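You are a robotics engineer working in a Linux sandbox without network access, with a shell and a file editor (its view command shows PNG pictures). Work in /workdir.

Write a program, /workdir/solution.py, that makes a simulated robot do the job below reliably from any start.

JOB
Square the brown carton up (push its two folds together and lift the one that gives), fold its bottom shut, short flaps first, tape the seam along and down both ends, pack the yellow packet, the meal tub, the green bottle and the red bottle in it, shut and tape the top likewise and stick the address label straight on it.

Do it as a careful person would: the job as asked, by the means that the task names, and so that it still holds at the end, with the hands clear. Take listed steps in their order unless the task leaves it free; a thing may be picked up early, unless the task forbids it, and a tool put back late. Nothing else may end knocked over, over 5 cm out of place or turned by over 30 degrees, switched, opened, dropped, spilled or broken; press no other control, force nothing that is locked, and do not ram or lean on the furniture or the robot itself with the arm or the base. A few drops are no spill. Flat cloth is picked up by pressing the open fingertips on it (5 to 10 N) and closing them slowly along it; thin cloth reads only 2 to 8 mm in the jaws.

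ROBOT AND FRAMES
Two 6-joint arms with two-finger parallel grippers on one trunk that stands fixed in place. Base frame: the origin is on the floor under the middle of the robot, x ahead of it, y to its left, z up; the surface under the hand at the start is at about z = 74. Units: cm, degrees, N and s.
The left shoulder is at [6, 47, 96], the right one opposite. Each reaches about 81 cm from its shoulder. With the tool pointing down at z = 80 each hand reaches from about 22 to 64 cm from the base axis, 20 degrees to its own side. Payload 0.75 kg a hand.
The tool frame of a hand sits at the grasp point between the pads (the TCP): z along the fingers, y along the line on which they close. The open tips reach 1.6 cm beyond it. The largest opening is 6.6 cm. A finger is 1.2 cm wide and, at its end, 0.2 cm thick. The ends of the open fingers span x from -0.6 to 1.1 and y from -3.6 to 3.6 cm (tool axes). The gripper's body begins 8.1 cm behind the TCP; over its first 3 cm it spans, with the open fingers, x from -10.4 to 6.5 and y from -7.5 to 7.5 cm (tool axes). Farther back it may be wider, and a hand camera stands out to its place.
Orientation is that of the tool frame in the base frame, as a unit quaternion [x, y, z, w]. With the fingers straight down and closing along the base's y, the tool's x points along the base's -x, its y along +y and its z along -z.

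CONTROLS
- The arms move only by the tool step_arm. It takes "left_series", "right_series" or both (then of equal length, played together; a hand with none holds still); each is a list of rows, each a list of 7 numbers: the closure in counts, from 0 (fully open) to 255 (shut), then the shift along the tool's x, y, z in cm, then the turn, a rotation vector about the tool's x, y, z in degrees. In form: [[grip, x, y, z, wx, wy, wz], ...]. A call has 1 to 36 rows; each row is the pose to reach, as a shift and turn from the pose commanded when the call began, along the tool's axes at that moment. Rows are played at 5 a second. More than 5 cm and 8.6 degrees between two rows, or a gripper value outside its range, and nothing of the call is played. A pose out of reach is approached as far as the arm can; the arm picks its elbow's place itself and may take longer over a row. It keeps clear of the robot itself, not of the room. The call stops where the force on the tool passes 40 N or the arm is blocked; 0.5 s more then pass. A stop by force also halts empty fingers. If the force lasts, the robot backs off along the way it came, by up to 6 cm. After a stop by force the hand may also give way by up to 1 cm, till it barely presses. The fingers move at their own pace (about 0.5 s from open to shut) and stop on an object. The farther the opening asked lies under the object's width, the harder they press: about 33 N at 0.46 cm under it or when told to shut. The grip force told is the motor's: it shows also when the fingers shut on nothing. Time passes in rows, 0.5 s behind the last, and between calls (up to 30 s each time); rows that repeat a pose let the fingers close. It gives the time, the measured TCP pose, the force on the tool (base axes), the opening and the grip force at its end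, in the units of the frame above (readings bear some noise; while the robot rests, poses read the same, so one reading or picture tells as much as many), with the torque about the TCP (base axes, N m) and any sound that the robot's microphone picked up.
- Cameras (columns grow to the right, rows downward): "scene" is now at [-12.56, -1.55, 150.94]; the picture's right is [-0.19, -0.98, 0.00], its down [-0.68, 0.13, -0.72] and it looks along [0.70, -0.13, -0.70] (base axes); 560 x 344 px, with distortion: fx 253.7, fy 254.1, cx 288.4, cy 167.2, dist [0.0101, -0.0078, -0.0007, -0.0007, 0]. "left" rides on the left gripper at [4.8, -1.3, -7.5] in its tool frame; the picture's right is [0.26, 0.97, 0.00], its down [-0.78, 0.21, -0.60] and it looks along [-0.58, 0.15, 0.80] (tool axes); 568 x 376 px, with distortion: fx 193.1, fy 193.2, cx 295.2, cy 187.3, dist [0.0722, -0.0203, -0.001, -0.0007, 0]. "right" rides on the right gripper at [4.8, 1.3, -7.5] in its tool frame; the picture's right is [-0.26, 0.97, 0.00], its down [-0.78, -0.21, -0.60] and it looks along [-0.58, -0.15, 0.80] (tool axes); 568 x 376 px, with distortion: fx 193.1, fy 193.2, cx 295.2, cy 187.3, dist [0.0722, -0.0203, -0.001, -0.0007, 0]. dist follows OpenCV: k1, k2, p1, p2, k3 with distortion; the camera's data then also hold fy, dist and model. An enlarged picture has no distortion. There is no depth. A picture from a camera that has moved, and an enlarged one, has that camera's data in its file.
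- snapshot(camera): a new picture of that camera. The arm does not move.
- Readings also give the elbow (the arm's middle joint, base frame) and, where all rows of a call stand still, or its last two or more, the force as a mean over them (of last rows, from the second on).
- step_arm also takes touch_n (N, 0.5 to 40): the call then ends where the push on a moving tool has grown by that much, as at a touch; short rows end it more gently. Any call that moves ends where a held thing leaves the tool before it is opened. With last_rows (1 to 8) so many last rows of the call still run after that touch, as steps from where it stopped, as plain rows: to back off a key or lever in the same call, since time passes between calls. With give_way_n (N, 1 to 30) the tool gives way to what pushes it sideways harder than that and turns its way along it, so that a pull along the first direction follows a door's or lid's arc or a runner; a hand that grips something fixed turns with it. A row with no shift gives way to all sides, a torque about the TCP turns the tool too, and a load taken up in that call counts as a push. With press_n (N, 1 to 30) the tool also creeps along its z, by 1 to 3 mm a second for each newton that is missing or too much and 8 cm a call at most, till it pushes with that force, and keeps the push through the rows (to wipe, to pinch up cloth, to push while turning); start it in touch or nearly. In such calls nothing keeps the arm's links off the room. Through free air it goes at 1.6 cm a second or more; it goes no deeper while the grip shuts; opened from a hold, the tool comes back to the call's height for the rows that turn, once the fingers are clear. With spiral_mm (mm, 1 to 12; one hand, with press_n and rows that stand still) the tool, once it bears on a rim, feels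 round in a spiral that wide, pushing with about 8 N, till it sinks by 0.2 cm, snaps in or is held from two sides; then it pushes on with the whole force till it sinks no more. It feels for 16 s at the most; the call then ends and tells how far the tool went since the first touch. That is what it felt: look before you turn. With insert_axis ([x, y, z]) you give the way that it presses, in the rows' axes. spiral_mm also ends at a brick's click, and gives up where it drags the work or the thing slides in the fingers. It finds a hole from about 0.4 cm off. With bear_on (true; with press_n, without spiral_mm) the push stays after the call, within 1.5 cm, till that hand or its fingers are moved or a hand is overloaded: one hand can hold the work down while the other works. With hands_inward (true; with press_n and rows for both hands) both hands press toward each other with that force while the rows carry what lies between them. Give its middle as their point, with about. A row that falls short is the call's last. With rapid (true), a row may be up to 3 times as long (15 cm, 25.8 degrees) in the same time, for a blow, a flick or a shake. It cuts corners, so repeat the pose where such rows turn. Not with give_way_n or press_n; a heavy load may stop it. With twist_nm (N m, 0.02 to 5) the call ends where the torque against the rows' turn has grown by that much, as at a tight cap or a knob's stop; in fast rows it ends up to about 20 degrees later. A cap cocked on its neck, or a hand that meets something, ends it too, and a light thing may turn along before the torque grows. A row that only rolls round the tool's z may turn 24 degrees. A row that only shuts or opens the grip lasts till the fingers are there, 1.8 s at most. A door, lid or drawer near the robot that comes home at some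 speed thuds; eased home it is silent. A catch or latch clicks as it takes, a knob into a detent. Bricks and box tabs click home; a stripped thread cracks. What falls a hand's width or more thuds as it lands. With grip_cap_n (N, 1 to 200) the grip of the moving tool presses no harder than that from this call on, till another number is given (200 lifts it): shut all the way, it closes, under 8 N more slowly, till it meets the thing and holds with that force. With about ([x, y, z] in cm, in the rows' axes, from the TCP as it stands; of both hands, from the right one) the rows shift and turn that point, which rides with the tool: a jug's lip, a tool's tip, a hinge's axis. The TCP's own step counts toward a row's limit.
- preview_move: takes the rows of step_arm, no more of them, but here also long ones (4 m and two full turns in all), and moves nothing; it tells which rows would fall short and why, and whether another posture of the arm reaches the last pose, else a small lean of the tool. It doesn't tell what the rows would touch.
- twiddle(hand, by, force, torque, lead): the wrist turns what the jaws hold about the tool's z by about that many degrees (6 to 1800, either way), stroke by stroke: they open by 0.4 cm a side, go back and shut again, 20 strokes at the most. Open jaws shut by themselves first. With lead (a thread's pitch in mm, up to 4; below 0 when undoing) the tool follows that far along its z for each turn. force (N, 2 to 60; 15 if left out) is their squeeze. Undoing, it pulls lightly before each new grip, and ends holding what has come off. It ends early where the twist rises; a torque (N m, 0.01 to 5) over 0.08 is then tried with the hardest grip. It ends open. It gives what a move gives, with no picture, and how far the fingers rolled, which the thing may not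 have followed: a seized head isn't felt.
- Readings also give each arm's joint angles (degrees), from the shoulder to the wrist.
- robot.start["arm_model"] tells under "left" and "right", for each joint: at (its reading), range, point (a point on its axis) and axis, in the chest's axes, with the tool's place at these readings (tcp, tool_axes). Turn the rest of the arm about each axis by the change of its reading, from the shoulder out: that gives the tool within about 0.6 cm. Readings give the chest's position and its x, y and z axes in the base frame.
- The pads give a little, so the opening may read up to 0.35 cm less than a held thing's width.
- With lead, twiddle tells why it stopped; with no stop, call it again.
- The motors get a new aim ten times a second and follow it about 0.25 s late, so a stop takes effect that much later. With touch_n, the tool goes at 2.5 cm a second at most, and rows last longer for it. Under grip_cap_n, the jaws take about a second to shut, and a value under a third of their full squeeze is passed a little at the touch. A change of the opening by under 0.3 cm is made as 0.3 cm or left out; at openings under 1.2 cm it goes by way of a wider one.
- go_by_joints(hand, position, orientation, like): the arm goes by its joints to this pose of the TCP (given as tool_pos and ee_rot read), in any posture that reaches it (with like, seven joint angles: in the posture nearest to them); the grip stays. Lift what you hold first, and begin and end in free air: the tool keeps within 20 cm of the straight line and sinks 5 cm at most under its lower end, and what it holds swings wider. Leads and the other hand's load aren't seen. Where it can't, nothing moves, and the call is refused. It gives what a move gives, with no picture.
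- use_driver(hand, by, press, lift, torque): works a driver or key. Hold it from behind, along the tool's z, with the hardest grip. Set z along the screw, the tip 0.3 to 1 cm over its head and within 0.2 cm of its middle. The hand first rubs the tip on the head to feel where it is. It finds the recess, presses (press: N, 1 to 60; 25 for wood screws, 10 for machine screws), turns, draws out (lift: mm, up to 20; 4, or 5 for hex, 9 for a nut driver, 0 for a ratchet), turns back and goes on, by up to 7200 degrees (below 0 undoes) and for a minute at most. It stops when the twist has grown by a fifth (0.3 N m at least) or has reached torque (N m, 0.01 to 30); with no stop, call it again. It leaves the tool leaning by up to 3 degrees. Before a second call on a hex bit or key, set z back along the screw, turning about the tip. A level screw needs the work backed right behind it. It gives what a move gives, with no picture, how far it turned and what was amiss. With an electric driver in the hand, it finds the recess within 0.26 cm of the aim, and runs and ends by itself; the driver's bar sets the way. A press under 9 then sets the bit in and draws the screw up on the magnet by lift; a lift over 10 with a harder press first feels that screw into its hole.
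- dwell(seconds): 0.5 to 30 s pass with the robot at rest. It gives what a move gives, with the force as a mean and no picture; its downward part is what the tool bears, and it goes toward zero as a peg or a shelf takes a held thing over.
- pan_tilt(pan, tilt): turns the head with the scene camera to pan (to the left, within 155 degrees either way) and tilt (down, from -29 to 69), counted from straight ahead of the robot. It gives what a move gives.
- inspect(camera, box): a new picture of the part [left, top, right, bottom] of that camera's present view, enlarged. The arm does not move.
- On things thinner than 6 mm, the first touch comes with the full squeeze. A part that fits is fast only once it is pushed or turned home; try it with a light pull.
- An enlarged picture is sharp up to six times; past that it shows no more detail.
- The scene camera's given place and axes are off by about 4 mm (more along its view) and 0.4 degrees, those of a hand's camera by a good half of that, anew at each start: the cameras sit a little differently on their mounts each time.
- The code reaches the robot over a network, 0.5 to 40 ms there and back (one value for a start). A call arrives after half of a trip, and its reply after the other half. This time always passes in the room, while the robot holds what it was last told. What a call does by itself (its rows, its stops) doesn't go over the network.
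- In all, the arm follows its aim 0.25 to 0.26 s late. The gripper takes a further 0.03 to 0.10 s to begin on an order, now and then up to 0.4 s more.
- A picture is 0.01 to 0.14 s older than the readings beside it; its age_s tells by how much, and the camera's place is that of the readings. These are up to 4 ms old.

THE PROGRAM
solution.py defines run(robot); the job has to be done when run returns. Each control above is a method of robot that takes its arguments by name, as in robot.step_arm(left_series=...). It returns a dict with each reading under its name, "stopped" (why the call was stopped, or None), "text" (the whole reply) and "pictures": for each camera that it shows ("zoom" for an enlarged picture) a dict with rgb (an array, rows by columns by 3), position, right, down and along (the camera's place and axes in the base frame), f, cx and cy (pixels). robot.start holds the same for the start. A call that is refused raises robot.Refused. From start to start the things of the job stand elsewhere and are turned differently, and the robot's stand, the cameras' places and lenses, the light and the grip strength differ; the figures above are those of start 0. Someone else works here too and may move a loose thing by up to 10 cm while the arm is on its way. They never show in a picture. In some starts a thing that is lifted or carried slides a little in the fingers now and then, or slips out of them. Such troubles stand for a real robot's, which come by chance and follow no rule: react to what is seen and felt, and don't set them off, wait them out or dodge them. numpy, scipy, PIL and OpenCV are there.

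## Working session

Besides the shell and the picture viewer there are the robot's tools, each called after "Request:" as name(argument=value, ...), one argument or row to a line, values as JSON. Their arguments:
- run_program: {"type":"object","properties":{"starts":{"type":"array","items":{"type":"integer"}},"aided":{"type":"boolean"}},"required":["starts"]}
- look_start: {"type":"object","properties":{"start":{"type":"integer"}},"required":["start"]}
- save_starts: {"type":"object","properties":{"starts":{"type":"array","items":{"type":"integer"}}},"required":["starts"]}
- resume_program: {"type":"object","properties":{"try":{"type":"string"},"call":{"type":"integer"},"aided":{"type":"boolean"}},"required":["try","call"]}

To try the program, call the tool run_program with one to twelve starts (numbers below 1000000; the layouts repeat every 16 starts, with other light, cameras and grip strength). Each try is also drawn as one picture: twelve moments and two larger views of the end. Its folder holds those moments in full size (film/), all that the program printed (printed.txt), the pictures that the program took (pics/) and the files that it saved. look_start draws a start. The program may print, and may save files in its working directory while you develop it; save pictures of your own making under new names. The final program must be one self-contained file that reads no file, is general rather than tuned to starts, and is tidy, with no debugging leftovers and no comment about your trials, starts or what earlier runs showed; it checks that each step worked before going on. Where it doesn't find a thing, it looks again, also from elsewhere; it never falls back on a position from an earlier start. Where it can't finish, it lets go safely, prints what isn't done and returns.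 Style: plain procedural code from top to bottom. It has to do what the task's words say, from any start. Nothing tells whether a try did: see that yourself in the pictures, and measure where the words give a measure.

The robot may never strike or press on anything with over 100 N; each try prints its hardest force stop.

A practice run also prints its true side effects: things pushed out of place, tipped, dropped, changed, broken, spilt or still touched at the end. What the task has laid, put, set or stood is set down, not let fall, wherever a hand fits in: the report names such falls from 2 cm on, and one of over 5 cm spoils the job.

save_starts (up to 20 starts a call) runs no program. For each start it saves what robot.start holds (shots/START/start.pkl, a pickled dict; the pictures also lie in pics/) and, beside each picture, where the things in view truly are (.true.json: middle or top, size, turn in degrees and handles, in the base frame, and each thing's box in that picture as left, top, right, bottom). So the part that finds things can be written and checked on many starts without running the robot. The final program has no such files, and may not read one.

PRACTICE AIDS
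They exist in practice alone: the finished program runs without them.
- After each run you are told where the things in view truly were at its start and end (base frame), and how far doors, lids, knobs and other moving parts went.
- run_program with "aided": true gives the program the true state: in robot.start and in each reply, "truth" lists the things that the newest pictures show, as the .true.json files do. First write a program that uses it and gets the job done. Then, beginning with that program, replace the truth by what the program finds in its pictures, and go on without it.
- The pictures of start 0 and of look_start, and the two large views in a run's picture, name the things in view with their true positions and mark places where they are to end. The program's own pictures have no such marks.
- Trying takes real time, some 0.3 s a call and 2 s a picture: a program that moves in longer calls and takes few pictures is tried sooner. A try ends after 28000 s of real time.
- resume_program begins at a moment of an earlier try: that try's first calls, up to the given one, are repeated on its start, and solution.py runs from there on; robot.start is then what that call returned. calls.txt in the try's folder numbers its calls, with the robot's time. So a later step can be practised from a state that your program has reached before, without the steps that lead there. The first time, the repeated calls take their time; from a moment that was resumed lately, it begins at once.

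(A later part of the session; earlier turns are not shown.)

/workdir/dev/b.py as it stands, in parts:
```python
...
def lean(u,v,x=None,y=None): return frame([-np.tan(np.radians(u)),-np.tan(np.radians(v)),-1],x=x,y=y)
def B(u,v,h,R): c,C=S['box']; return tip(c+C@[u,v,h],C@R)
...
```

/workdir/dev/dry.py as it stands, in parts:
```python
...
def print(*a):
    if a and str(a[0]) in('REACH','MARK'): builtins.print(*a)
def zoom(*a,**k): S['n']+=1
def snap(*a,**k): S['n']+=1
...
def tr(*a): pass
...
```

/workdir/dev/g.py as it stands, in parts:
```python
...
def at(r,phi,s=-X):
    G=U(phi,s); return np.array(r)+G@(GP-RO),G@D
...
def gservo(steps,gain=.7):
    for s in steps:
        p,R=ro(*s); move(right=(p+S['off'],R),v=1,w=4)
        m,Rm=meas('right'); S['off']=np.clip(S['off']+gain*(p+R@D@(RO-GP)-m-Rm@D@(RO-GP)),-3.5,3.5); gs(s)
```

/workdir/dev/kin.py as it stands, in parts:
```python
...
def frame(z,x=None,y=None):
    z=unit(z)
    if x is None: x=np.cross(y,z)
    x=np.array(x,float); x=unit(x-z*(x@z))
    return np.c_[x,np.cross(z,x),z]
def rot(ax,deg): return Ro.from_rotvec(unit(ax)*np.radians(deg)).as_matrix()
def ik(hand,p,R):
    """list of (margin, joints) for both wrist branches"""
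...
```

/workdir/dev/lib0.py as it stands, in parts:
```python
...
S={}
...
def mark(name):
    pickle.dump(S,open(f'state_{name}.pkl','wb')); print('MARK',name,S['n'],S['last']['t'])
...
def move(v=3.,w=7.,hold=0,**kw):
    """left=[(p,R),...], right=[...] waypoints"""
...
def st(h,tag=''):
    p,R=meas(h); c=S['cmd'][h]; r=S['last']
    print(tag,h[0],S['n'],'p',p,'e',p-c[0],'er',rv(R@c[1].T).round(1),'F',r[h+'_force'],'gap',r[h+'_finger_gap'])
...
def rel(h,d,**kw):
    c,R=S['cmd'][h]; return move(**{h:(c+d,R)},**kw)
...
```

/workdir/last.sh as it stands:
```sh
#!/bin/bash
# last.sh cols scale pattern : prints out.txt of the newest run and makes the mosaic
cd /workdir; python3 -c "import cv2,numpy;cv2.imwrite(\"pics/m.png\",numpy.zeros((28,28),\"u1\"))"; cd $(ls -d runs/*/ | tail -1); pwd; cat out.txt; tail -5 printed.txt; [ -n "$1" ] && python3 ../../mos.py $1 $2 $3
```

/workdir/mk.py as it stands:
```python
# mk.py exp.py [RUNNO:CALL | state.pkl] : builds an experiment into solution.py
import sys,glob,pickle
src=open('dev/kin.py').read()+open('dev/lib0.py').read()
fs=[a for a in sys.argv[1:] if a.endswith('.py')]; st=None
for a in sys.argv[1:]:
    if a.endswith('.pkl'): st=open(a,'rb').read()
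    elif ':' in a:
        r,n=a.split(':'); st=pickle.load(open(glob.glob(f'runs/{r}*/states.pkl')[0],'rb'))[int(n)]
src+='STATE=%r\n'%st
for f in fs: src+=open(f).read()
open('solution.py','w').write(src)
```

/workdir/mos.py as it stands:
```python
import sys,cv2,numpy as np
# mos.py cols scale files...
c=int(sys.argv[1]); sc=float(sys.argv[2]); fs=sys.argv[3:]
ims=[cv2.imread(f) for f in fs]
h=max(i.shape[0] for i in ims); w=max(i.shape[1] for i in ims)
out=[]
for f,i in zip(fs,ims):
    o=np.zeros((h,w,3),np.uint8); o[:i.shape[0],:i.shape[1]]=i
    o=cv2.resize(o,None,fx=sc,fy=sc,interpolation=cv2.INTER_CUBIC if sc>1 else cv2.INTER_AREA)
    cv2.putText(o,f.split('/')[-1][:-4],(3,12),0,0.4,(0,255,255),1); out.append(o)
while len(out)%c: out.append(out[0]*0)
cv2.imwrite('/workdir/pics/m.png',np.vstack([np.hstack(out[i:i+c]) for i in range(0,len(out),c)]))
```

View /workdir/start0/pics/000_scene.png

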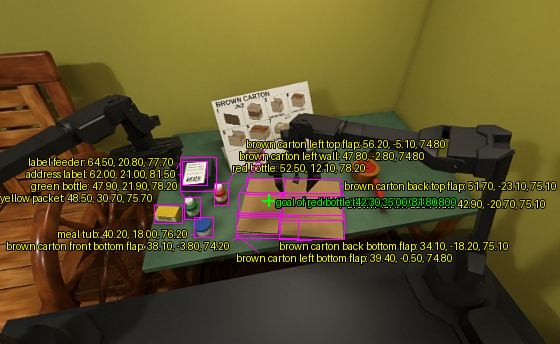

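View /workdir/pics/m.png

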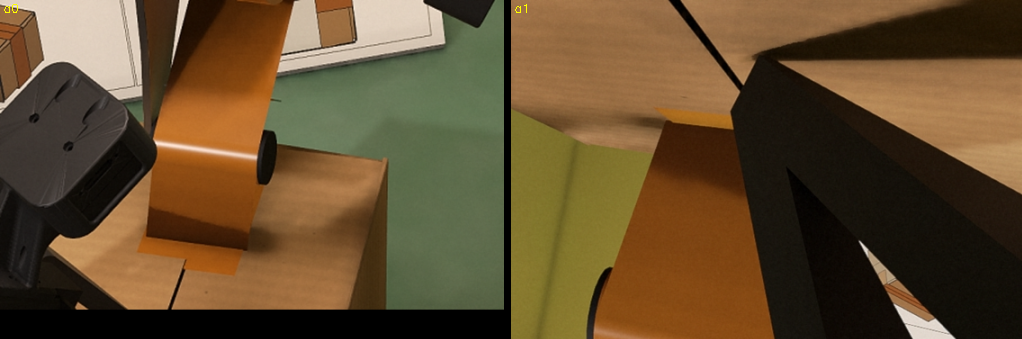

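```bash
cd /workdir; cat > dev/e29.py <<'E'
def main():
    gservo([(6,1.,15)]); tr()
    rel('left',[0,0,4],v=1); tr('lifted'); 
    RH=lean(0,45,y=X); RH=RH if abs(ik('left',*B(0,5.5,0,RH))[0][1][6])<90 else lean(0,45,y=-X)
    move(left=[B(-4,6,5,RH),B(-1,5.7,1.5,RH)]); st('left'); move(left=B(-1,5.7,-1.5,RH),v=.5); st('left'); tr()
    gservo([(3,1.5,20),(0,1.5,25),(-3,1.5,30),(-6,1.5,40),(-9,1.5,50),(-11,1.5,55),(-12,.8,60),(-12,-1,60),(-11.8,-3,60),(-11.8,-5,60)]); tr()
    zoom([42,-9,92],18,'a0'); snap('left','a1'); mark('B')
    for f in(50,42,36,30,24,18):
        gservo([(-11.8,-5,f)]); print(S['last'].get('heard'))
    zoom([42,-9,92],18,'a2')
    gservo([(-14,-5,25),(-16,-4,25)]); print(S['last'].get('heard')); zoom([38,-7,90],18,'a3')
E
python3 mk.py dev/b.py dev/g.py dev/e29.py 047:133; python3 dev/dry.py; python3 - <<'E'
import json
for e in json.load(open('/workdir/shots/0/pics/000_scene.true.json')): print(e)
E
```

```text
REACH right -5 141 [  62.   -1.    0.  124. -180.   34.  -39.]
MARK B 149 217.0
REACH right 0 154 [  66.    6.    0.  128. -175.   44.  -28.]
REACH right -5 155 [  62.    5.    0.  128. -180.   43.  -18.]
REACH right -2 157 [  64.    5.    0.  128. -177.   43.  -21.]
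time_s
things
```

Request:
resume_program(
  try="047_start6",
  call=133,
  aided=true,
)

```text
start 6: the program ran to its end; ended at 245 s after 26 calls; force stops 0; side effects: order front bottom is still touched; order gun is still touched; picture: runs/049_start6/film.png
truly, at the start (base frame, cm): brown carton middle [50.0, -4.0, 74.2], turned -90.0 degrees; yellow packet middle [54.6, 31.7, 75.7], turned -180.0 degrees; brown carton inside top [45.3, -4.0, 81.8], turned -90.0 degrees; meal tub middle [49.8, 24.4, 76.2], turned 177.0 degrees; green bottle middle [33.6, 21.8, 78.2], turned -9.0 degrees; red bottle middle [49.0, 13.8, 78.2], turned 50.0 degrees; address label middle [61.0, 17.0, 81.5], turned -90.0 degrees; brown carton left bottom flap middle [41.3, -0.5, 74.8], turned to 0.0 degrees (shut 90.0, open 0.0); brown carton front bottom flap middle [40.9, -4.0, 74.2], turned to 0.0 degrees (shut 90.0, open 0.0); brown carton back bottom flap middle [40.9, -19.0, 75.1], turned to 0.0 degrees (shut 90.0, open 0.0); brown carton left wall middle [50.0, -0.5, 74.8], turned to 2.0 degrees (shut 90.0, open 0.0); label feeder middle [63.6, 17.0, 77.7], turned -90.0 degrees; brown carton back wall middle [50.0, -19.0, 75.1], turned to 178.0 degrees (shut 90.0, open 0.0); brown carton left top flap middle [58.7, -0.5, 74.8], turned to 0.0 degrees (shut 90.0, open 0.0)
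truly, at the end (base frame, cm): brown carton middle [46.4, -0.2, 86.7], turned 154.0 degrees; yellow packet middle [54.6, 31.7, 75.7], turned -180.0 degrees; brown carton inside top [43.1, -7.0, 91.5], turned 154.0 degrees; meal tub middle [49.8, 24.4, 76.2], turned 177.0 degrees; green bottle middle [33.6, 21.8, 78.2], turned -9.0 degrees; red bottle middle [49.2, 14.1, 78.2], turned 50.0 degrees; address label middle [61.0, 17.0, 81.5], turned -90.0 degrees; brown carton front bottom flap middle [44.8, -3.6, 92.0], turned to 90.3 degrees (shut 90.0, open 0.0); red tape gun middle [41.8, -6.4, 104.3], turned 47.0 degrees; brown carton back bottom flap middle [40.9, -10.2, 92.1], turned to 90.2 degrees (shut 90.0, open 0.0); brown carton right bottom flap middle [36.1, -3.8, 91.7], turned to 90.0 degrees (shut 90.0, open 0.0); brown carton right wall middle [32.7, -2.1, 86.8], turned to 87.5 degrees (shut 90.0, open 0.0); brown carton back wall middle [39.2, -13.7, 86.9], turned to 92.5 degrees (shut 90.0, open 0.0); brown carton right top flap middle [32.7, -2.2, 78.1], turned to 0.1 degrees (shut 90.0, open 0.0); brown carton back top flap middle [39.2, -13.7, 77.8], turned to 2.7 degrees (shut 90.0, open 0.0); label feeder middle [63.6, 17.0, 77.7], turned -90.0 degrees
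truly, parts that move: brown carton left bottom flap turns from 90 (shut) to 0 (open) degrees: 0 at the start, 0 to 90.1 on the way, 90 at the end; brown carton front bottom flap turns from 90 (shut) to 0 (open) degrees: 0 at the start, 0 to 90.4 on the way, 90.3 at the end; brown carton back bottom flap turns from 90 (shut) to 0 (open) degrees: 0 at the start, 0 to 90.3 on the way, 90.2 at the end; brown carton left wall turns from 90 (shut) to 0 (open) degrees: 2 at the start, 2 to 87.5 on the way, 87.5 at the end; brown carton back wall turns from 90 (shut) to 0 (open) degrees: 178 at the start, 92.5 to 178 on the way, 92.5 at the end; brown carton left top flap turns from 90 (shut) to 0 (open) degrees: 0 at the start, 0 to 0 on the way, 0 at the end; brown carton right bottom flap turns from 90 (shut) to 0 (open) degrees: 89.8 at the start, 89.8 to 90.1 on the way, 90 at the end; brown carton right wall turns from 90 (shut) to 0 (open) degrees: 87.5 at the start, 87.5 to 87.5 on the way, 87.5 at the end
```

```bash
cd /workdir; ./last.sh 2 0.9 'a?.png'; python3 - <<'E'
import json
for e in json.load(open('/workdir/shots/0/pics/000_scene.true.json'))['things']:
    if 'bottle' in e['name'] or 'label' in e['name']: print(e)
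E
```

```text
/workdir/runs/049_start6
(6, 1.0, 15) 134 rol [6.4 0.3 2.3] phi 17 inh [ 0.5 -0.3  0.1] e [0.3 0.1 0.1] F [4. 3. 6.] gap 2.19 box [-0.3  0.9  0. ] L [-6.2 -1.4  2.6]
 134 bb=90 bt=2 bw=92 fb=90 gun [48.2, -12.4, 108.6] y-22 t92 lb=90 rb=90 rt=0 rw=87 ton [45.7, -1.7, 86.9] y154 t90
lifted 135 bb=90 bt=2 bw=92 fb=89 gun [48.2, -12.4, 108.6] y-22 t92 lb=90 rb=90 rt=0 rw=87 ton [45.7, -1.7, 86.9] y154 t90
 l 136 p [43.86 -3.1  94.23] e [-0.33 -0.1  -0.38] er [ 0.8  0.5 -0.6] F [-12.0, 9.0, -1.4] gap 6.59
 l 137 p [44.05 -3.7  94.07] e [-0.14 -0.7   2.46] er [-2.2  0.1  0.5] F [7.8, -7.2, 16.6] gap 6.59
 137 bb=90 bt=3 bw=92 fb=90 gun [48.1, -12.4, 108.5] y-24 t91 lb=90 rb=90 rt=0 rw=87 ton [45.6, -1.8, 86.9] y154 t90
(3, 1.5, 20) 138 rol [3.3 0.4 2.2] phi 23 inh [ 0.5 -0.3  0.3] e [0.3 0.2 0.3] F [4. 4. 6.] gap 2.19 box [-0.3  0.7  0. ] L [-0.8  6.   2.3]
(0, 1.5, 25) 139 rol [0.2 0.2 1.7] phi 28 inh [ 0.2 -0.2  0.3] e [0.2 0.3 0.1] F [1. 4. 7.] gap 2.29 box [-0.3  0.7  0. ] L [-0.8  6.   2.3]
(-3, 1.5, 30) 140 rol [-3.   0.   1.4] phi 33 inh [ 0.1 -0.2  0.2] e [ 0.2  0.3 -0.1] F [2. 5. 6.] gap 2.3 box [-0.3  0.7  0. ] L [-0.8  6.   2.3]
REACH right -4 141 [  63.   -1.    0.  125. -179.   34.  -38.]
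SHORT 141  row 4 (row 4: joint 4 at its end (1 is at the shoulder); short by 0.9 cm and 1.0 degrees)
(-6, 1.5, 40) 141 rol [-4.2 -0.2  1.3] phi 37 inh [-0.  -0.3  0.2] e [3.6 0.2 0.5] F [1. 1. 6.] gap 2.32 box [-0.3  0.7  0. ] L [-0.8  6.   2.3]
SHORT 142  row 2 (row 2: joint 4 at its end (1 is at the shoulder); short by 1.2 cm and 1.0 degrees)
(-9, 1.5, 50) 142 rol [-4.5 -0.1  1.3] phi 39 inh [-0.  -0.2  0.1] e [9.9 0.  1.9] F [2. 1. 4.] gap 2.3 box [-0.3  0.7  0. ] L [-0.8  6.   2.3]
SHORT 143  row 2 (row 2: joint 4 at its end (1 is at the shoulder); short by 1.1 cm and 1.0 degrees)
(-11, 1.5, 55) 143 rol [-4.9 -0.1  1.2] phi 39 inh [-0.  -0.2  0.1] e [14.3 -0.7  2.6] F [ 2. -3.  5.] gap 2.3 box [-0.3  0.7  0. ] L [-0.8  6.   2.3]
SHORT 144  row 2 (row 2: joint 4 at its end (1 is at the shoulder); short by 1.0 cm and 1.0 degrees)
(-12, 0.8, 60) 144 rol [-5.1  0.1  1.2] phi 41 inh [ 0.  -0.1  0.1] e [16.3 -1.5  4. ] F [ 2. -5.  4.] gap 2.32 box [-0.3  0.8  0. ] L [-0.8  6.   2.3]
(-12, -1, 60) 145 rol [-5.8  1.   0.5] phi 42 inh [-0.1  0.   0.1] e [15.4 -1.2  5.3] F [-0.  1. 11.] gap 2.43 box [-0.3  1.   0. ] L [-0.8  6.   2.2]
SHORT 146  row 1 (row 1: joint 4 at its end (1 is at the shoulder); short by 0.9 cm and 1.0 degrees)
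(-11.8, -3, 60) 146 rol [-5.8  1.   0.5] phi 42 inh [-0.1  0.   0.1] e [15.2 -1.2  8.4] F [-1. -0. 11.] gap 2.42 box [-0.3  1.   0. ] L [-0.8  6.   2.2]
SHORT 147  row 3 (row 3: joint 4 at its end (1 is at the shoulder); short by 1.0 cm and 1.0 degrees)
(-11.8, -5, 60) 147 rol [-6.3  1.3 -0.6] phi 42 inh [-0.2  0.3  0. ] e [14.4 -1.2 11.5] F [-1. -1. 12.] gap 2.59 box [-0.3  1.4  0. ] L [-0.6  6.6  2.2]
 147 bb=90 bt=-1 bw=92 fb=90 gun [31.6, -3.2, 105.4] y-16 t95 lb=90 rb=90 rt=0 rw=87 ton [45.9, -1.2, 86.9] y154 t90
MARK B 149 235.9
(-11.8, -5, 50) 150 rol [-6.8  1.3 -0.7] phi 33 inh [-0.1  0.7 -0.2] e [14.3 -1.2 10.6] F [-3. -3. 10.] gap 2.75 box [-0.3  1.5 -0.1] L [-0.5  6.7  2.2]
None
(-11.8, -5, 42) 151 rol [-6.7  1.7 -0. ] phi 26 inh [-0.   0.7 -0.2] e [14.5 -1.  10.5] F [-4. -3. 15.] gap 2.74 box [-0.4  1.6 -0.1] L [-0.5  6.6  2.2]
None
(-11.8, -5, 36) 152 rol [-6.9  1.9  0.5] phi 20 inh [ 0.1  0.9 -0.2] e [14.6 -0.9 10.6] F [-4. -3. 16.] gap 2.75 box [-0.3  2.  -0.1] L [-0.6  6.6  2.2]
None
(-11.8, -5, 30) 153 rol [-7.2  1.8  0.8] phi 13 inh [-0.1  1.1 -0.3] e [14.7 -0.9 10.3] F [-6. -6. 18.] gap 2.86 box [-0.3  2.3 -0.2] L [-0.6  6.6  2.1]
None
(-11.8, -5, 24) 154 rol [-7.2  2.   1.5] phi 6 inh [-0.1  1.2 -0.3] e [14.8 -0.8 10.4] F [-6. -7. 22.] gap 2.86 box [-0.4  2.4 -0.2] L [-0.6  6.6  2.1]
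None
(-11.8, -5, 18) 155 rol [-6.1  1.9  1.8] phi 0 inh [ 0.   1.  -0.7] e [16.1 -0.9 10.1] F [ -3. -10.  22.] gap 2.75 box [-0.4  3.3 -0.3] L [-0.6  6.6  1.9]
None
(-14, -5, 25) 157 rol [-5.1 -0.3 -2.4] phi 4 inh [-0.2 -0.1 -2.8] e [20.3 -1.2  6.6] F [10.  2.  0.] gap 2.3 box [-0.4  3.1 -0.2] L [-0.5  7.2  2. ]
(-16, -4, 25) 158 rol [-5.7 -0.9 -2. ] phi 4 inh [-0.2 -0.  -2.8] e [21.8 -1.4  5.9] F [13.  1. -4.] gap 2.3 box [-0.4  2.5 -0.1] L [-0.8  6.7  2.1]
None
real 76
{'name': 'green bottle', 'centre': [47.9, 21.9, 78.2], 'size': [4.2, 4.2, 8.5], 'yaw': -126.0, 'tilt': 0, 'foot_top_z': [74.0, 82.5], 'box': [184, 197, 200, 219]}
{'name': 'red bottle', 'centre': [52.5, 12.1, 78.2], 'size': [4.2, 4.2, 8.5], 'yaw': -118.0, 'tilt': 0, 'foot_top_z': [74.0, 82.5], 'box': [214, 183, 228, 205]}
{'name': 'address label', 'centre': [62.0, 21.0, 81.5], 'size': [7.6, 11.4, 0.0], 'yaw': -93.0, 'tilt': 0, 'foot_top_z': [81.4, 81.6], 'box': [182, 161, 207, 185]}
{'name': 'label feeder', 'centre': [64.5, 20.8, 77.7], 'size': [12.0, 11.8, 7.5], 'yaw': -93.0, 'tilt': 0, 'foot_top_z': [74.0, 81.5], 'box': [180, 157, 216, 191]}
```

View /workdir/pics/m.png

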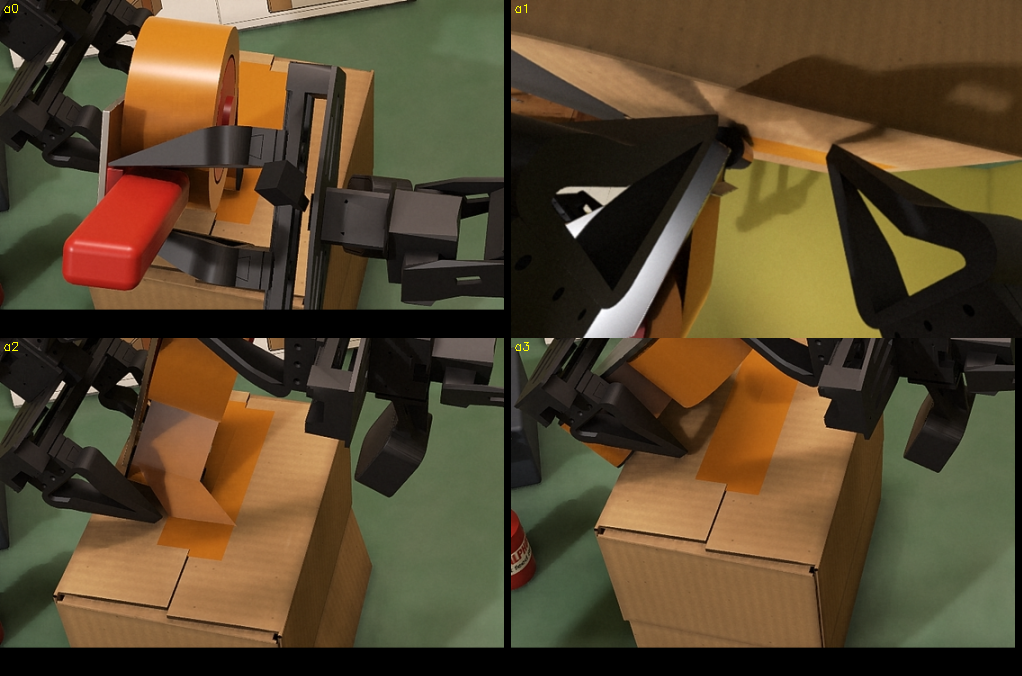

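```bash
cd /workdir; python3 - <<'E'
import pickle,glob
for f in sorted(glob.glob('runs/049*/log.pkl')):
    L=pickle.load(open(f,'rb'))
    for n,name,kw,r in L:
        if r.get('heard'): print(f,n,r['heard'],[l for l in r['text'].split('\n') if 'heard' in l])
E
ls runs | tr '\n' ' '; grep -l "tape gun" dev/e*.py; ls runs/00[2-6]*/*.png | head -40
```

```text
runs/049_start6/log.pkl 138 rip ['heard: rip']
runs/049_start6/log.pkl 139 rip ['heard: rip']
runs/049_start6/log.pkl 140 rip ['heard: rip']
runs/049_start6/log.pkl 141 rip ['heard: rip']
runs/049_start6/log.pkl 143 rip ['heard: rip']
runs/049_start6/log.pkl 147 rip ['heard: rip']
runs/049_start6/log.pkl 157 snap ['heard: snap']
002_start1 003_start6 004_start6 005_start6 006_start6 007_start10 007_start14 007_start6 007_start7 008_start6 009_start6 010_start6 011_start6 012_start6 013_start6 014_start6 015_start6 016_start6 017_start6 018_start6 019_start6 020_start6 021_start6 022_start6 023_start6 024_start6 025_start6 026_start6 027_start6 028_start6 029_start6 030_start6 031_start6 032_start6 033_start14 033_start6 034_start6 035_start6 036_start6 037_start6 038_start6 039_start6 040_start6 041_start6 042_start6 043_start6 044_start6 045_start6 046_start6 047_start6 048_start6 049_start6 dev/e26.py
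runs/003_start6/a.png
runs/003_start6/box.png
runs/003_start6/film.png
runs/003_start6/gun.png
runs/003_start6/lab.png
runs/003_start6/sheet.png
runs/004_start6/film.png
runs/004_start6/g0.png
runs/005_start6/film.png
runs/005_start6/g0.png
runs/005_start6/h0.png
runs/005_start6/h1.png
runs/005_start6/h2.png
runs/005_start6/h3.png
runs/005_start6/h4.png
runs/005_start6/k0.png
runs/005_start6/k1.png
runs/005_start6/k2.png
runs/005_start6/k3.png
runs/005_start6/s0.png
runs/005_start6/s1.png
runs/006_start6/film.png
```

```bash
cd /workdir/runs/005_start6; python3 ../../mos.py 3 0.8 ../003_start6/gun.png g0.png h0.png h1.png h2.png h3.png h4.png ../003_start6/sheet.png s0.png
```

```text
(no output)
```

View /workdir/pics/m.png

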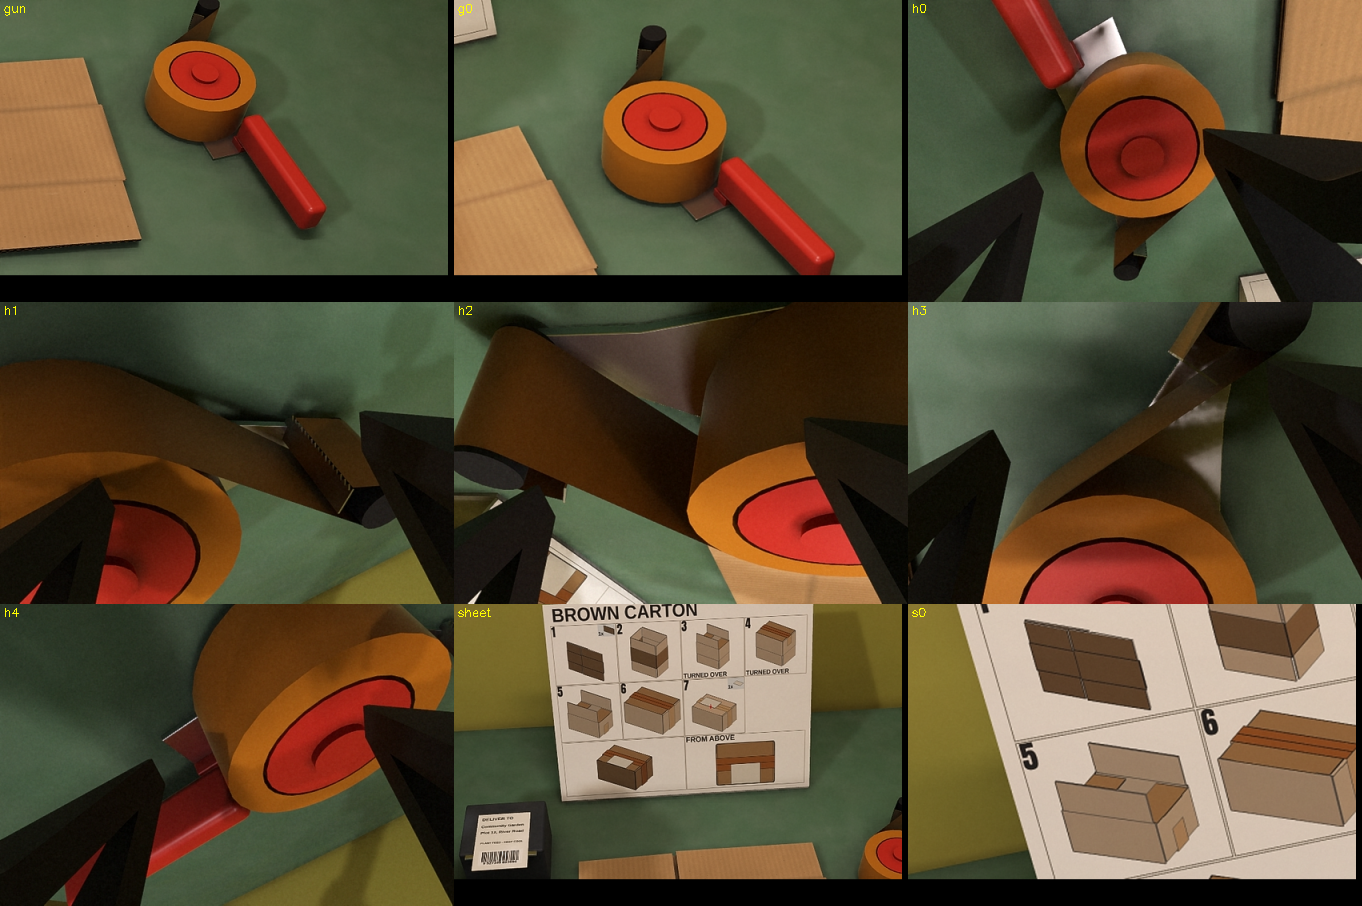

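```bash
cd /workdir
cat > /tmp/scan.py <<'E'
exec(open('/workdir/dev/kin.py').read())
np.set_printoptions(precision=0,suppress=True,linewidth=200)
X,Y,Z=np.eye(3); D=frame([0,0,-1],[-1,0,0])
exec(open('/workdir/dev/g.py').read())
def path(c,az,lam,top):
    s=rot(Z,az)@X; out=[]
    for u,h,phi in[(15,-5,8),(12,-5,8),(12,1,8),(6,2,8),(0,2,8),(-6,2,8),(-8,2,20),(-9,2,35),(-11,2,55),(-12,-5,55),(-12,-5,30),(-16,-3,30)]:
        p,R=at(np.r_[c,top+h]-u*s,phi,s); out.append(ik('right',p,R@rot(Y,-lam))[0][1])
    return np.array(out)
for lam in(0,15,30):
  for az in(135,150,165,180):
    for top in(91.8,84.2):
        q=path([43,-10],az,lam,top); print(lam,az,top,'q5',q[:,4],'q6',q[:,5],'q7',q[[0,-3],6])
E
python3 /tmp/scan.py
```

```text
0 135 91.8 q5 [ 142.  148.  140.  156.  177. -161. -144. -133. -126. -132. -139. -130.] q6 [45. 44. 35. 29. 28. 29. 32. 38. 46. 54. 47. 46.] q7 [ 21. -89.]
0 135 84.2 q5 [ 148.  154.  150.  163.  178. -167. -153. -143. -134. -136. -145. -137.] q6 [56. 56. 46. 43. 42. 43. 45. 48. 54. 61. 57. 55.] q7 [ 11. -80.]
0 150 91.8 q5 [ 120.  124.  116.  123.  134.  150.  170. -169. -152. -155. -168. -157.] q6 [52. 51. 46. 41. 36. 31. 29. 32. 41. 54. 45. 42.] q7 [ 39. -71.]
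0 150 84.2 q5 [ 126.  130.  125.  134.  145.  158.  173. -172. -157. -158. -170. -161.] q6 [58. 58. 52. 49. 47. 45. 44. 47. 54. 66. 59. 56.] q7 [ 28. -64.]
0 165 91.8 q5 [104. 107. 102. 106. 112. 119. 129. 145. 172. 176. 157. 167.] q6 [61. 61. 58. 55. 51. 46. 41. 38. 41. 57. 49. 43.] q7 [ 54. -53.]
0 165 84.2 q5 [109. 112. 108. 114. 121. 129. 140. 154. 174. 177. 161. 170.] q6 [64. 64. 61. 59. 57. 55. 52. 52. 59. 74. 65. 60.] q7 [ 43. -54.]
0 180 91.8 q5 [ 94.  96.  93.  96. 100. 103. 108. 115. 131. 141. 124. 129.] q6 [72. 72. 71. 69. 67. 64. 61. 57. 53. 66. 63. 56.] q7 [ 69. -37.]
0 180 84.2 q5 [ 97.  99.  97. 101. 105. 109. 115. 123. 139. 145. 130. 136.] q6 [73. 73. 72. 71. 70. 68. 66. 65. 68. 82. 73. 70.] q7 [ 59. -49.]
15 135 91.8 q5 [ 120.  128.   99.  106. -143. -100.  -94.  -95.  -98. -105. -106.  -97.] q6 [25. 22. 17.  8.  3. 12. 25. 38. 52. 55. 40. 43.] q7 [  43. -110.]
15 135 84.2 q5 [ 139.  147.  134.  154. -174. -144. -120. -111. -106. -111. -119. -110.] q6 [33. 32. 24. 18. 17. 20. 30. 41. 55. 58. 45. 46.] q7 [ 22. -98.]
15 150 91.8 q5 [  96.  100.   86.   88.   93.  103. -142. -116. -115. -125. -135. -119.] q6 [39. 36. 35. 29. 20. 11.  6. 21. 41. 48. 28. 30.] q7 [ 62. -93.]
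15 150 84.2 q5 [ 110.  116.  104.  112.  126.  147. -169. -140. -127. -132. -148. -136.] q6 [41. 40. 37. 31. 25. 20. 20. 31. 48. 56. 40. 39.] q7 [ 43. -80.]
15 165 91.8 q5 [  84.   87.   79.   82.   85.   89.  100.  155. -145. -153.  170. -167.] q6 [53. 51. 52. 47. 41. 34. 21. 12. 29. 44. 24. 20.] q7 [ 72. -73.]
15 165 84.2 q5 [  92.   96.   89.   94.  101.  110.  131.  169. -157. -159.  174. -173.] q6 [53. 51. 51. 46. 42. 36. 28. 28. 45. 59. 41. 37.] q7 [ 58. -64.]
15 180 91.8 q5 [ 76.  79.  74.  77.  80.  83.  89. 102. 149. 164. 119. 122.] q6 [68. 66. 68. 64. 60. 55. 46. 35. 28. 45. 39. 31.] q7 [ 82. -46.]
15 180 84.2 q5 [ 81.  84.  80.  84.  88.  93. 103. 122. 161. 168. 134. 141.] q6 [66. 64. 65. 62. 58. 55. 48. 42. 47. 66. 50. 44.] q7 [ 70. -53.]
30 135 91.8 q5 [ 53.  48.  29.   9. -13. -31. -53. -67. -78. -83. -73. -69.] q6 [19. 15. 24. 22. 23. 26. 37. 50. 65. 64. 45. 51.] q7 [ 110. -129.]
30 135 84.2 q5 [ 97. 106.  57.  24. -32. -56. -71. -78. -84. -88. -86. -79.] q6 [15. 12. 14.  9.  9. 16. 31. 46. 63. 63. 43. 48.] q7 [  65. -118.]
30 150 91.8 q5 [ 59.  60.  48.  42.  33.  16. -31. -67. -87. -96. -82. -75.] q6 [35. 32. 38. 33. 27. 23. 22. 33. 51. 52. 29. 35.] q7 [  98. -117.]
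30 150 84.2 q5 [  78.   82.   64.   62.   58.   40.  -68.  -91.  -98. -105. -108.  -95.] q6 [31. 28. 31. 24. 17. 10. 12. 30. 51. 55. 30. 34.] q7 [  76. -102.]
30 165 91.8 q5 [  58.   60.   53.   53.   52.   48.   29.  -47. -100. -116.  -99.  -78.] q6 [52. 48. 54. 49. 42. 35. 21. 13. 36. 42.  9. 17.] q7 [  95. -103.]
30 165 84.2 q5 [  68.   71.   62.   64.   67.   68.   71. -123. -119. -129. -152. -127.] q6 [46. 43. 47. 41. 35. 28. 10. 12. 41. 50. 20. 20.] q7 [ 80. -84.]
30 180 91.8 q5 [  56.   59.   55.   56.   58.   58.   58.   58. -131. -152.   92.   68.] q6 [69. 65. 72. 65. 59. 53. 39. 19. 14. 30. 17. 10.] q7 [ 98. -79.]
30 180 84.2 q5 [  62.   64.   60.   63.   66.   69.   77.  110. -158. -162.  137.  148.] q6 [63. 59. 63. 58. 52. 47. 33. 17. 31. 50. 25. 17.] q7 [ 85. -66.]
```

```bash
cd /workdir/runs/046_start6; python3 ../../mos.py 3 0.9 a0.png a1.png a2.png
```

```text
(no output)
```

View /workdir/pics/m.png

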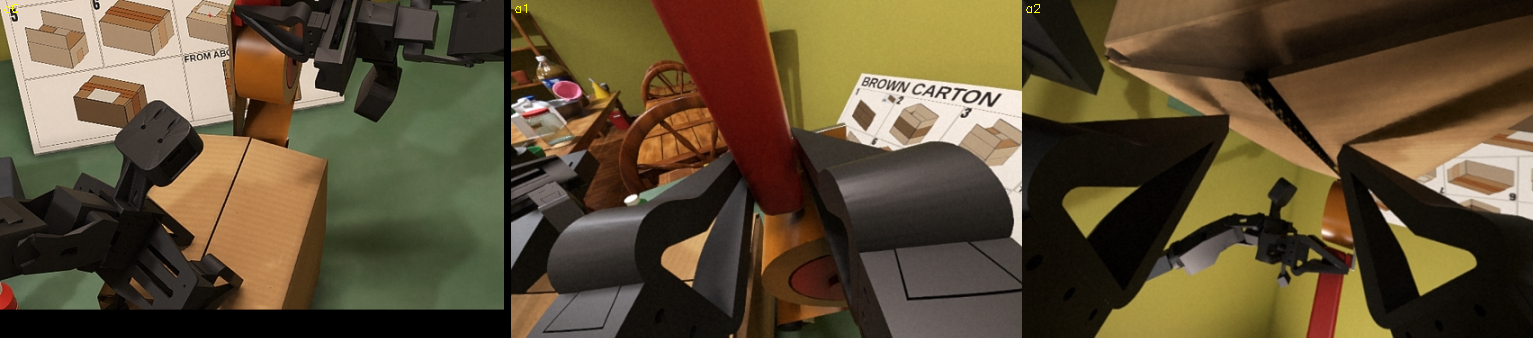

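```bash
cd /workdir
cat dev/off.py dev/cal1.py dev/cal2.py; sed -n '/^def main/,$p' runs/007_start14/solution.py; cat runs/031*/out.txt runs/032*/out.txt | cut -c1-150 | head -50
```

```text
import sys,glob; sys.path.insert(0,'/workdir/dev')
STATE=None
exec(open('/workdir/dev/kin.py').read()); exec(open('/workdir/dev/lib0.py').read()); print=builtins.print
from scipy.optimize import least_squares
from scipy.ndimage import map_coordinates
def ld(f): return pickle.load(open(f,'rb'))
def samp(im,uv): return map_coordinates(im,[uv[...,1],uv[...,0]],order=1,mode='nearest')
def shifted(p,x):
    R=Ro.from_rotvec(x[3:],degrees=True).as_matrix()
    return dict(p,position=p['position']+x[:3],right=R@p['right'],down=R@p['down'],along=R@p['along'])
def ray(p,uv):
    uv=np.array(uv,float)
    if 'dist' in p:
        K=np.array([[p['f'],0,p['cx']],[0,p['fy'],p['cy']],[0,0,1]])
        xy=cv2.undistortPoints(uv.reshape(-1,1,2),K,np.array(p['dist'],float)).reshape(uv.shape)
    else: xy=(uv-[p['cx'],p['cy']])/p['f']
    return xy[...,:1]*p['right']+xy[...,1:]*p['down']+p['along']
def onz(p,uv,z):
    d=ray(p,uv); return p['position']+d*((z-p['position'][2])/d[...,2:])
import json
def ldpic(f):
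    p={k:(np.array(v) if isinstance(v,list) else v) for k,v in json.load(open(f[:-4]+'.json')).items()}
    p['rgb']=cv2.imread(f)[...,::-1]; return p
def rect(p,c,yaw,z,xr,yr,k=20):
    U,V=np.meshgrid(np.arange(xr[0],xr[1],1/k),np.arange(yr[1],yr[0],-1/k))
    a=np.radians(yaw); G=np.stack([c[0]+U*np.cos(a)-V*np.sin(a),c[1]+U*np.sin(a)+V*np.cos(a),U*0+z],-1)
    uv=(proj(p,G)-.5).astype('f4'); im=cv2.remap(p['rgb'],uv[...,0],uv[...,1],cv2.INTER_CUBIC)[...,::-1].copy()
    for x in range(int(xr[0]),int(xr[1])+1):
        for y in range(int(yr[0]),int(yr[1])+1):
            q=(int((x-xr[0])*k),int((yr[1]-y)*k))
            cv2.circle(im,q,2 if x%5==0 and y%5==0 else 0,(255,255,255),-1)
            if x%5==0 and y%5==0: cv2.putText(im,f'{x},{y}',(q[0]+3,q[1]-3),0,.35,(255,255,255),1)
    return im
from off import *
def top(p):
    im=p['rgb'].astype(float); r,g,b=im[...,0],im[...,1],im[...,2]
    m=(r>1.2*g)&(r<1.9*g)&(g>1.3*b)&(r>45)
    return m
def zt(y): return np.where(y<-8,75.25,75.25-(y+8)/15*.5)
def model(w=12.9,w2=12.5):
    segs=[((50-w,-29.7),(50-w,-8.5),(-1,0)),((50-w2,-7.3),(50-w2,6.4),(-1,0)),((50+w,-29.7),(50+w,-8.5),(1,0)),((50+w2,-7.3),(50+w2,6.4),(1,0)),
      ((38,-29.9),(44,-29.9),(0,-1)),((56,-29.9),(62,-29.9),(0,-1)),((45.3,-30.2),(54.7,-30.2),(0,-1)),((45.3,7.2),(54.7,7.2),(0,1)),((38,6.9),(44,6.9),(0,1)),((56,6.9),(62,6.9),(0,1))]
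    P=[];N=[]
    for a,b,n in segs:
        for t in np.linspace(0,1,int(np.hypot(a[0]-b[0],a[1]-b[1])*2)):
            x,y=np.array(a)*(1-t)+np.array(b)*t; P.append([x,y,float(zt(y))]); N.append([*n,0])
    return np.array(P),np.array(N)
if __name__=='__main__':
  out=[];ims=[]
  for d in sorted(glob.glob('/workdir/runs/007_*')):
    sz=ld(d+'/sz.pk')
    X,Y=np.meshgrid(np.arange(30,70,.25),np.arange(-37,14,.25),indexing='ij'); G=np.stack([X,Y,zt(Y)],-1)
    m=top(sz); n,lab,stt,_=cv2.connectedComponentsWithStats(m.astype('u1')); m=lab==1+np.argmax(stt[1:,4])
    red=sz['rgb'][...,0].astype(float); m&=red>.55*np.median(red[m])
    T=samp(m.astype(float),proj(sz,G)-.5); c=(G*T[...,None]).sum((0,1))/T.sum()
    print(d,'scene centroid',c,'area',T.sum()/16)
    sz=shifted(sz,np.r_[50-c[0],-11.65-c[1],0,0,0,0]); T=samp(m.astype(float),proj(sz,G)-.5)
    near=cv2.dilate((T>.5).astype('u1'),np.ones((25,25),'u1'))>0
    for f in sorted(glob.glob(d+'/left*.pk')+glob.glob(d+'/right*.pk')):
        p=ld(f); h='left' if 'left' in f else 'right'
        fm=np.zeros((376,568),'u1')
        poly=np.array([[0,250],[45,205],[125,208],[225,155],[245,170],[205,376],[0,376]]),np.array([[348,122],[568,128],[568,376],[480,376],[350,160]])
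        for q in poly: cv2.fillPoly(fm,[q if h=='right' else np.c_[590-q[:,0],q[:,1]]],1)
        if h=='left': fm[125:,:30]=1
        m=top(p); red=p['rgb'][...,0].astype(float); m&=red>.6*cv2.dilate(red*m,np.ones((7,7)))
        m=m.astype(float); x=np.zeros(6)
        for sg in (8,4,2,1):
            uv=proj(shifted(p,x),G); ok=near&(uv[...,0]>3)&(uv[...,0]<564)&(uv[...,1]>3)&(uv[...,1]<372)&(samp(fm.astype(float),uv)<.1)&(((G-p['position'])@p['along'])/np.linalg.norm(G-p['position'],axis=-1)>.5)
            def res(x):
                e=(samp(m,proj(shifted(p,x),G)-.5)-T)*ok
                return np.r_[cv2.GaussianBlur(e,(0,0),sg)[::2,::2].ravel(),x[:3]*.03,x[3:]*.01]
            for it in range(4):
                r0=res(x); J=np.stack([(res(x+e*.1)-res(x-e*.1))/.2 for e in np.eye(6)],1); x=x-np.linalg.lstsq(J,r0,rcond=None)[0]
        P=np.array(p['last'][h+'_tool_pos']); R=Ro.from_quat(p['last'][h+'_ee_rot']).as_matrix()
        dR=Ro.from_rotvec(x[3:],degrees=True).as_matrix(); dp=p['position']+x[:3]+dR@(P-p['position'])-P
        out.append(dict(d=d,h=h,q=np.array(p['last'][h+'_joint angles']),x=x,dp=dp,R=R,P=P,cam=p['position'],H=J.T@J,c=r0@r0))
        if d.endswith('14'): print(h[0],out[-1]['q'].round(),'dp',dp,'rot',x[3:].round(1),'tool',(R.T@x[3:]).round(1),round(r0@r0,1))
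  pickle.dump(out,open('/workdir/dev/cal1.pk','wb'))
from off import *
O=ld('cal1.pk')
def skew(v): return np.array([[0,-v[2],v[1]],[v[2],0,-v[0]],[-v[1],v[0],0]])
def feats(o):
    ax,pt,P,R=chain(o['h'],o['q'])
    J=np.vstack([np.cross(ax,o['cam']-pt).T*np.pi/180,ax.T])
    g=np.array([0,0,-9.81]); ms=[(0.8,(pt[1]+pt[2])/2,2),(.75,(pt[2]+pt[3])/2,3),(.75,pt[3]+R[:,2]*8-R[:,0]*1.0,6)]
    tau=np.array([sum(ax[j]@np.cross((c-pt[j])/100,m*g) for m,c,k in ms if j<k) for j in range(6)])
    Z=np.zeros((3,3))
    return dict(j=J,tt=np.vstack([R,Z]),tr=np.vstack([Z,R])[:,:2],bt=np.vstack([np.eye(3),Z]),g=(J*tau)[:,1:],s=(J*np.tanh(tau/.03))[:,3:])
for keys in (['j'],['j','tt'],['j','bt'],['j','g'],['j','tt','g'],['j','tt','bt','g']):
  print(keys)
  for d in sorted(set(o['d'] for o in O)):
    for h in SH:
        oo=[o for o in O if o['d']==d and o['h']==h and o['c']<60]
        A=np.vstack([np.hstack([feats(o)[k] for k in keys]) for o in oo]); b=np.concatenate([o['x'] for o in oo])
        Ws=[np.linalg.cholesky(np.linalg.inv(np.linalg.inv(o['H'])*1+np.diag([.1]*3+[.25]*3)**2)).T for o in oo]
        from scipy.linalg import block_diag
        W=block_diag(*Ws)
        x=np.linalg.solve(A.T@W.T@W@A+np.eye(A.shape[1])*.2,A.T@W.T@W@b); r=(A@x-b).reshape(-1,6)
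        rp=np.array([ri[:3]+np.cross(np.radians(ri[3:]),o['P']-o['cam']) for ri,o in zip(r,oo)])
        print(' ',d[-2:],h[0],len(oo),'tcp %.2f rot %.2f'%(np.sqrt((rp**2).sum(1).mean()),np.sqrt((r[:,3:]**2).sum(1).mean())),x.round(1) if len(keys)!=4 and keys!=['j','bt'] else '')
def main():
    D=frame([0,0,-1],[-1,0,0])
    jump('right',[25,-68,100],D); jump('left',[25,60,105],D)
    call('pan_tilt',pan=-9,tilt=50); snap('scene','sc'); zoom([50,-11.5,75],24,'sz')
    rng=np.random.default_rng(1)
    for h,sg in(('right',-1),('left',1)):
        k=0
        while k<12:
            C=np.array([50,-11.5,75]); d=unit([rng.uniform(-1.1,.1),sg*rng.uniform(-.2,1.),1]); cam=C+d*rng.uniform(28,36)
            look=unit([-.58,.15*sg,.8])-.42*np.array([-.78,.21*sg,-.6])
            R=rot(d,rng.uniform(0,360))@Ro.align_vectors([-d],[unit(look)])[0].as_matrix()
            P=cam-R@[4.8,-1.3*sg,-7.5]
            m,q=ik(h,P,R)[0]
            if m<8 or abs(q[4])>100 or P[2]<88 or q[5]<15: continue
            try: jump(h,P,R,q)
            except ROBOT[0].Refused as e: print(e); continue
            call('dwell',seconds=.5)
            snap(h,f'{h}{k:02d}'); k+=1
        jump(h,[35,30*sg,105],D,ik(h,[35,30*sg,105],D)[0][1]); jump(h,[25,65*sg,105],D)
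in 77 bb=0 bw=92 fb=-1 ft=1 lb=72 lw=87 rb=125 rt=0 rw=87 ton [33.8, -12.1, 86.9] y-86 t90
 r 77 p [ 42.46 -18.84  90.34] e [0.05 0.63 0.96] er [ 0.9 -1.2  0. ] F [0.2, 1.1, 6.4] gap 0.0
rel 78 bb=0 bw=92 fb=-1 ft=1 lb=72 lw=87 rb=68 rt=0 rw=87 ton [33.6, -13.2, 86.9] y-86 t90
in 81 bb=0 bw=92 fb=-1 ft=1 lb=72 lw=87 rb=120 rt=0 rw=87 ton [33.6, -13.2, 86.9] y-87 t90
 r 81 p [ 42.5  -19.08  90.37] e [0.09 0.39 0.99] er [ 0.6 -1.3  0. ] F [1.0, 1.1, 4.8] gap 0.0
rel 82 bb=0 bw=92 fb=-1 ft=1 lb=72 lw=87 rb=68 rt=0 rw=87 ton [33.3, -14.0, 86.9] y-88 t90
in 85 bb=0 bw=92 fb=-1 ft=1 lb=72 lw=87 rb=117 rt=0 rw=87 ton [33.3, -14.0, 86.9] y-88 t90
 r 85 p [ 42.46 -19.1   90.26] e [0.05 0.37 0.88] er [ 0.6 -1.2  0. ] F [0.0, 1.7, 4.6] gap 0.0
rel 86 bb=0 bw=92 fb=-1 ft=1 lb=71 lw=87 rb=68 rt=0 rw=87 ton [33.1, -14.6, 86.9] y-88 t90
in 89 bb=0 bw=92 fb=-1 ft=1 lb=71 lw=87 rb=105 rt=0 rw=87 ton [32.9, -15.3, 86.9] y-89 t90
 r 89 p [ 42.3  -18.94  90.24] e [-0.11  0.53  0.86] er [ 0.6 -1.   0. ] F [-0.1, 1.4, 4.9] gap 0.0
rel 90 bb=0 bw=92 fb=-1 ft=1 lb=71 lw=87 rb=68 rt=0 rw=87 ton [32.6, -15.7, 86.9] y-90 t90
in 93 bb=0 bw=92 fb=-1 ft=1 lb=71 lw=87 rb=87 rt=0 rw=87 ton [32.6, -17.1, 86.9] y-91 t90
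 r 93 p [ 42.33 -19.03  90.18] e [-0.08  0.44  0.8 ] er [ 0.5 -1.   0.2] F [0.9, 2.0, 3.0] gap 0.0
rel 96 bb=0 bw=92 fb=-1 ft=1 lb=71 lw=87 rb=68 rt=0 rw=87 ton [32.4, -17.4, 86.9] y-91 t90
in 99 bb=0 bw=92 fb=-1 ft=1 lb=71 lw=87 rb=68 rt=0 rw=87 ton [32.4, -17.4, 86.9] y-91 t90
 r 99 p [ 42.41 -19.12  88.7 ] e [-0.07  0.79  0.33] er [ 0.5 -1.   0.3] F [5.2, 6.8, 4.0] gap 0.0
in 100 bb=0 bw=92 fb=-1 ft=1 lb=71 lw=87 rb=68 rt=0 rw=87 ton [32.4, -18.7, 86.9] y-91 t90
 r 100 p [ 42.52 -20.69  88.62] e [-0.1   1.22  0.75] er [ 1.  -1.5  1. ] F [5.2, 8.5, 6.3] gap 0.0
rel 103 bb=0 bw=92 fb=-1 ft=1 lb=69 lt=0 lw=87 rb=68 rw=87 ton [32.4, -18.3, 86.9] y-90 t90
real 95
in 76 bb=0 bw=92 fb=-1 ft=1 lb=72 lw=87 rb=124 rt=0 rw=87 ton [34.0, -11.4, 86.9] y-86 t90
 r 76 p [ 42.88 -20.34  89.77] e [0.38 0.17 0.87] er [ 0.7 -1.1 -0.2] F [1.2, 1.0, 4.0] gap 6.56
STOP 77 row 2 (right hand): the held thing left the tool
60 77 bb=0 bw=92 fb=-1 ft=1 lb=72 lw=87 rb=129 rt=0 rw=87 ton [33.9, -11.6, 86.9] y-86 t90
 r 77 p [ 42.86 -20.45  89.64] e [0. 0. 0.] er [0. 0. 0.] F [2.1, 1.2, 1.5] gap 4.96
2.5
STOP 78 row 2 (right hand): the held thing left the tool
120 78 bb=0 bw=92 fb=-1 ft=1 lb=72 lw=87 rb=141 rt=0 rw=87 ton [33.6, -11.0, 86.9] y-85 t90
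 r 78 p [ 42.8  -20.52  89.63] e [0. 0. 0.] er [0. 0. 0.] F [-1.2, -1.2, 0.1] gap 3.42
2.2
170 79 bb=0 bw=92 fb=-1 ft=1 lb=72 lw=87 rb=155 rt=0 rw=87 ton [33.5, -10.4, 86.9] y-84 t90
 r 79 p [ 42.82 -20.55  89.62] e [ 0.02 -0.03 -0.01] er [ 0.  -0.1 -0. ] F [-0.4, 0.0, 0.0] gap 2.03
3.9
210 80 bb=0 bw=92 fb=-1 ft=1 lb=72 lw=87 rb=167 rt=0 rw=87 ton [33.4, -10.1, 86.9] y-84 t90
 r 80 p [ 42.82 -20.56  89.6 ] e [ 0.02 -0.04 -0.03] er [-0.1 -0.1  0.1] F [2.8, 0.2, 0.1] gap 1.18
3.9
240 81 bb=0 bw=92 fb=-1 ft=1 lb=72 lw=87 rb=172 rt=0 rw=87 ton [33.4, -9.8, 86.9] y-84 t90
 r 81 p [ 42.8  -20.51  89.61] e [ 0.    0.01 -0.02] er [0. 0. 0.] F [-1.1, -0.7, 0.7] gap 0.78
19.8
rel 84 bb=0 bw=93 fb=-1 ft=1 lb=72 lw=87 rb=121 rt=0 rw=87 ton [33.3, -11.1, 86.9] y-85 t90
later 85 bb=0 bw=93 fb=-1 ft=1 lb=72 lw=87 rb=121 rt=0 rw=87 ton [33.3, -11.1, 86.9] y-85 t90
real 42
```

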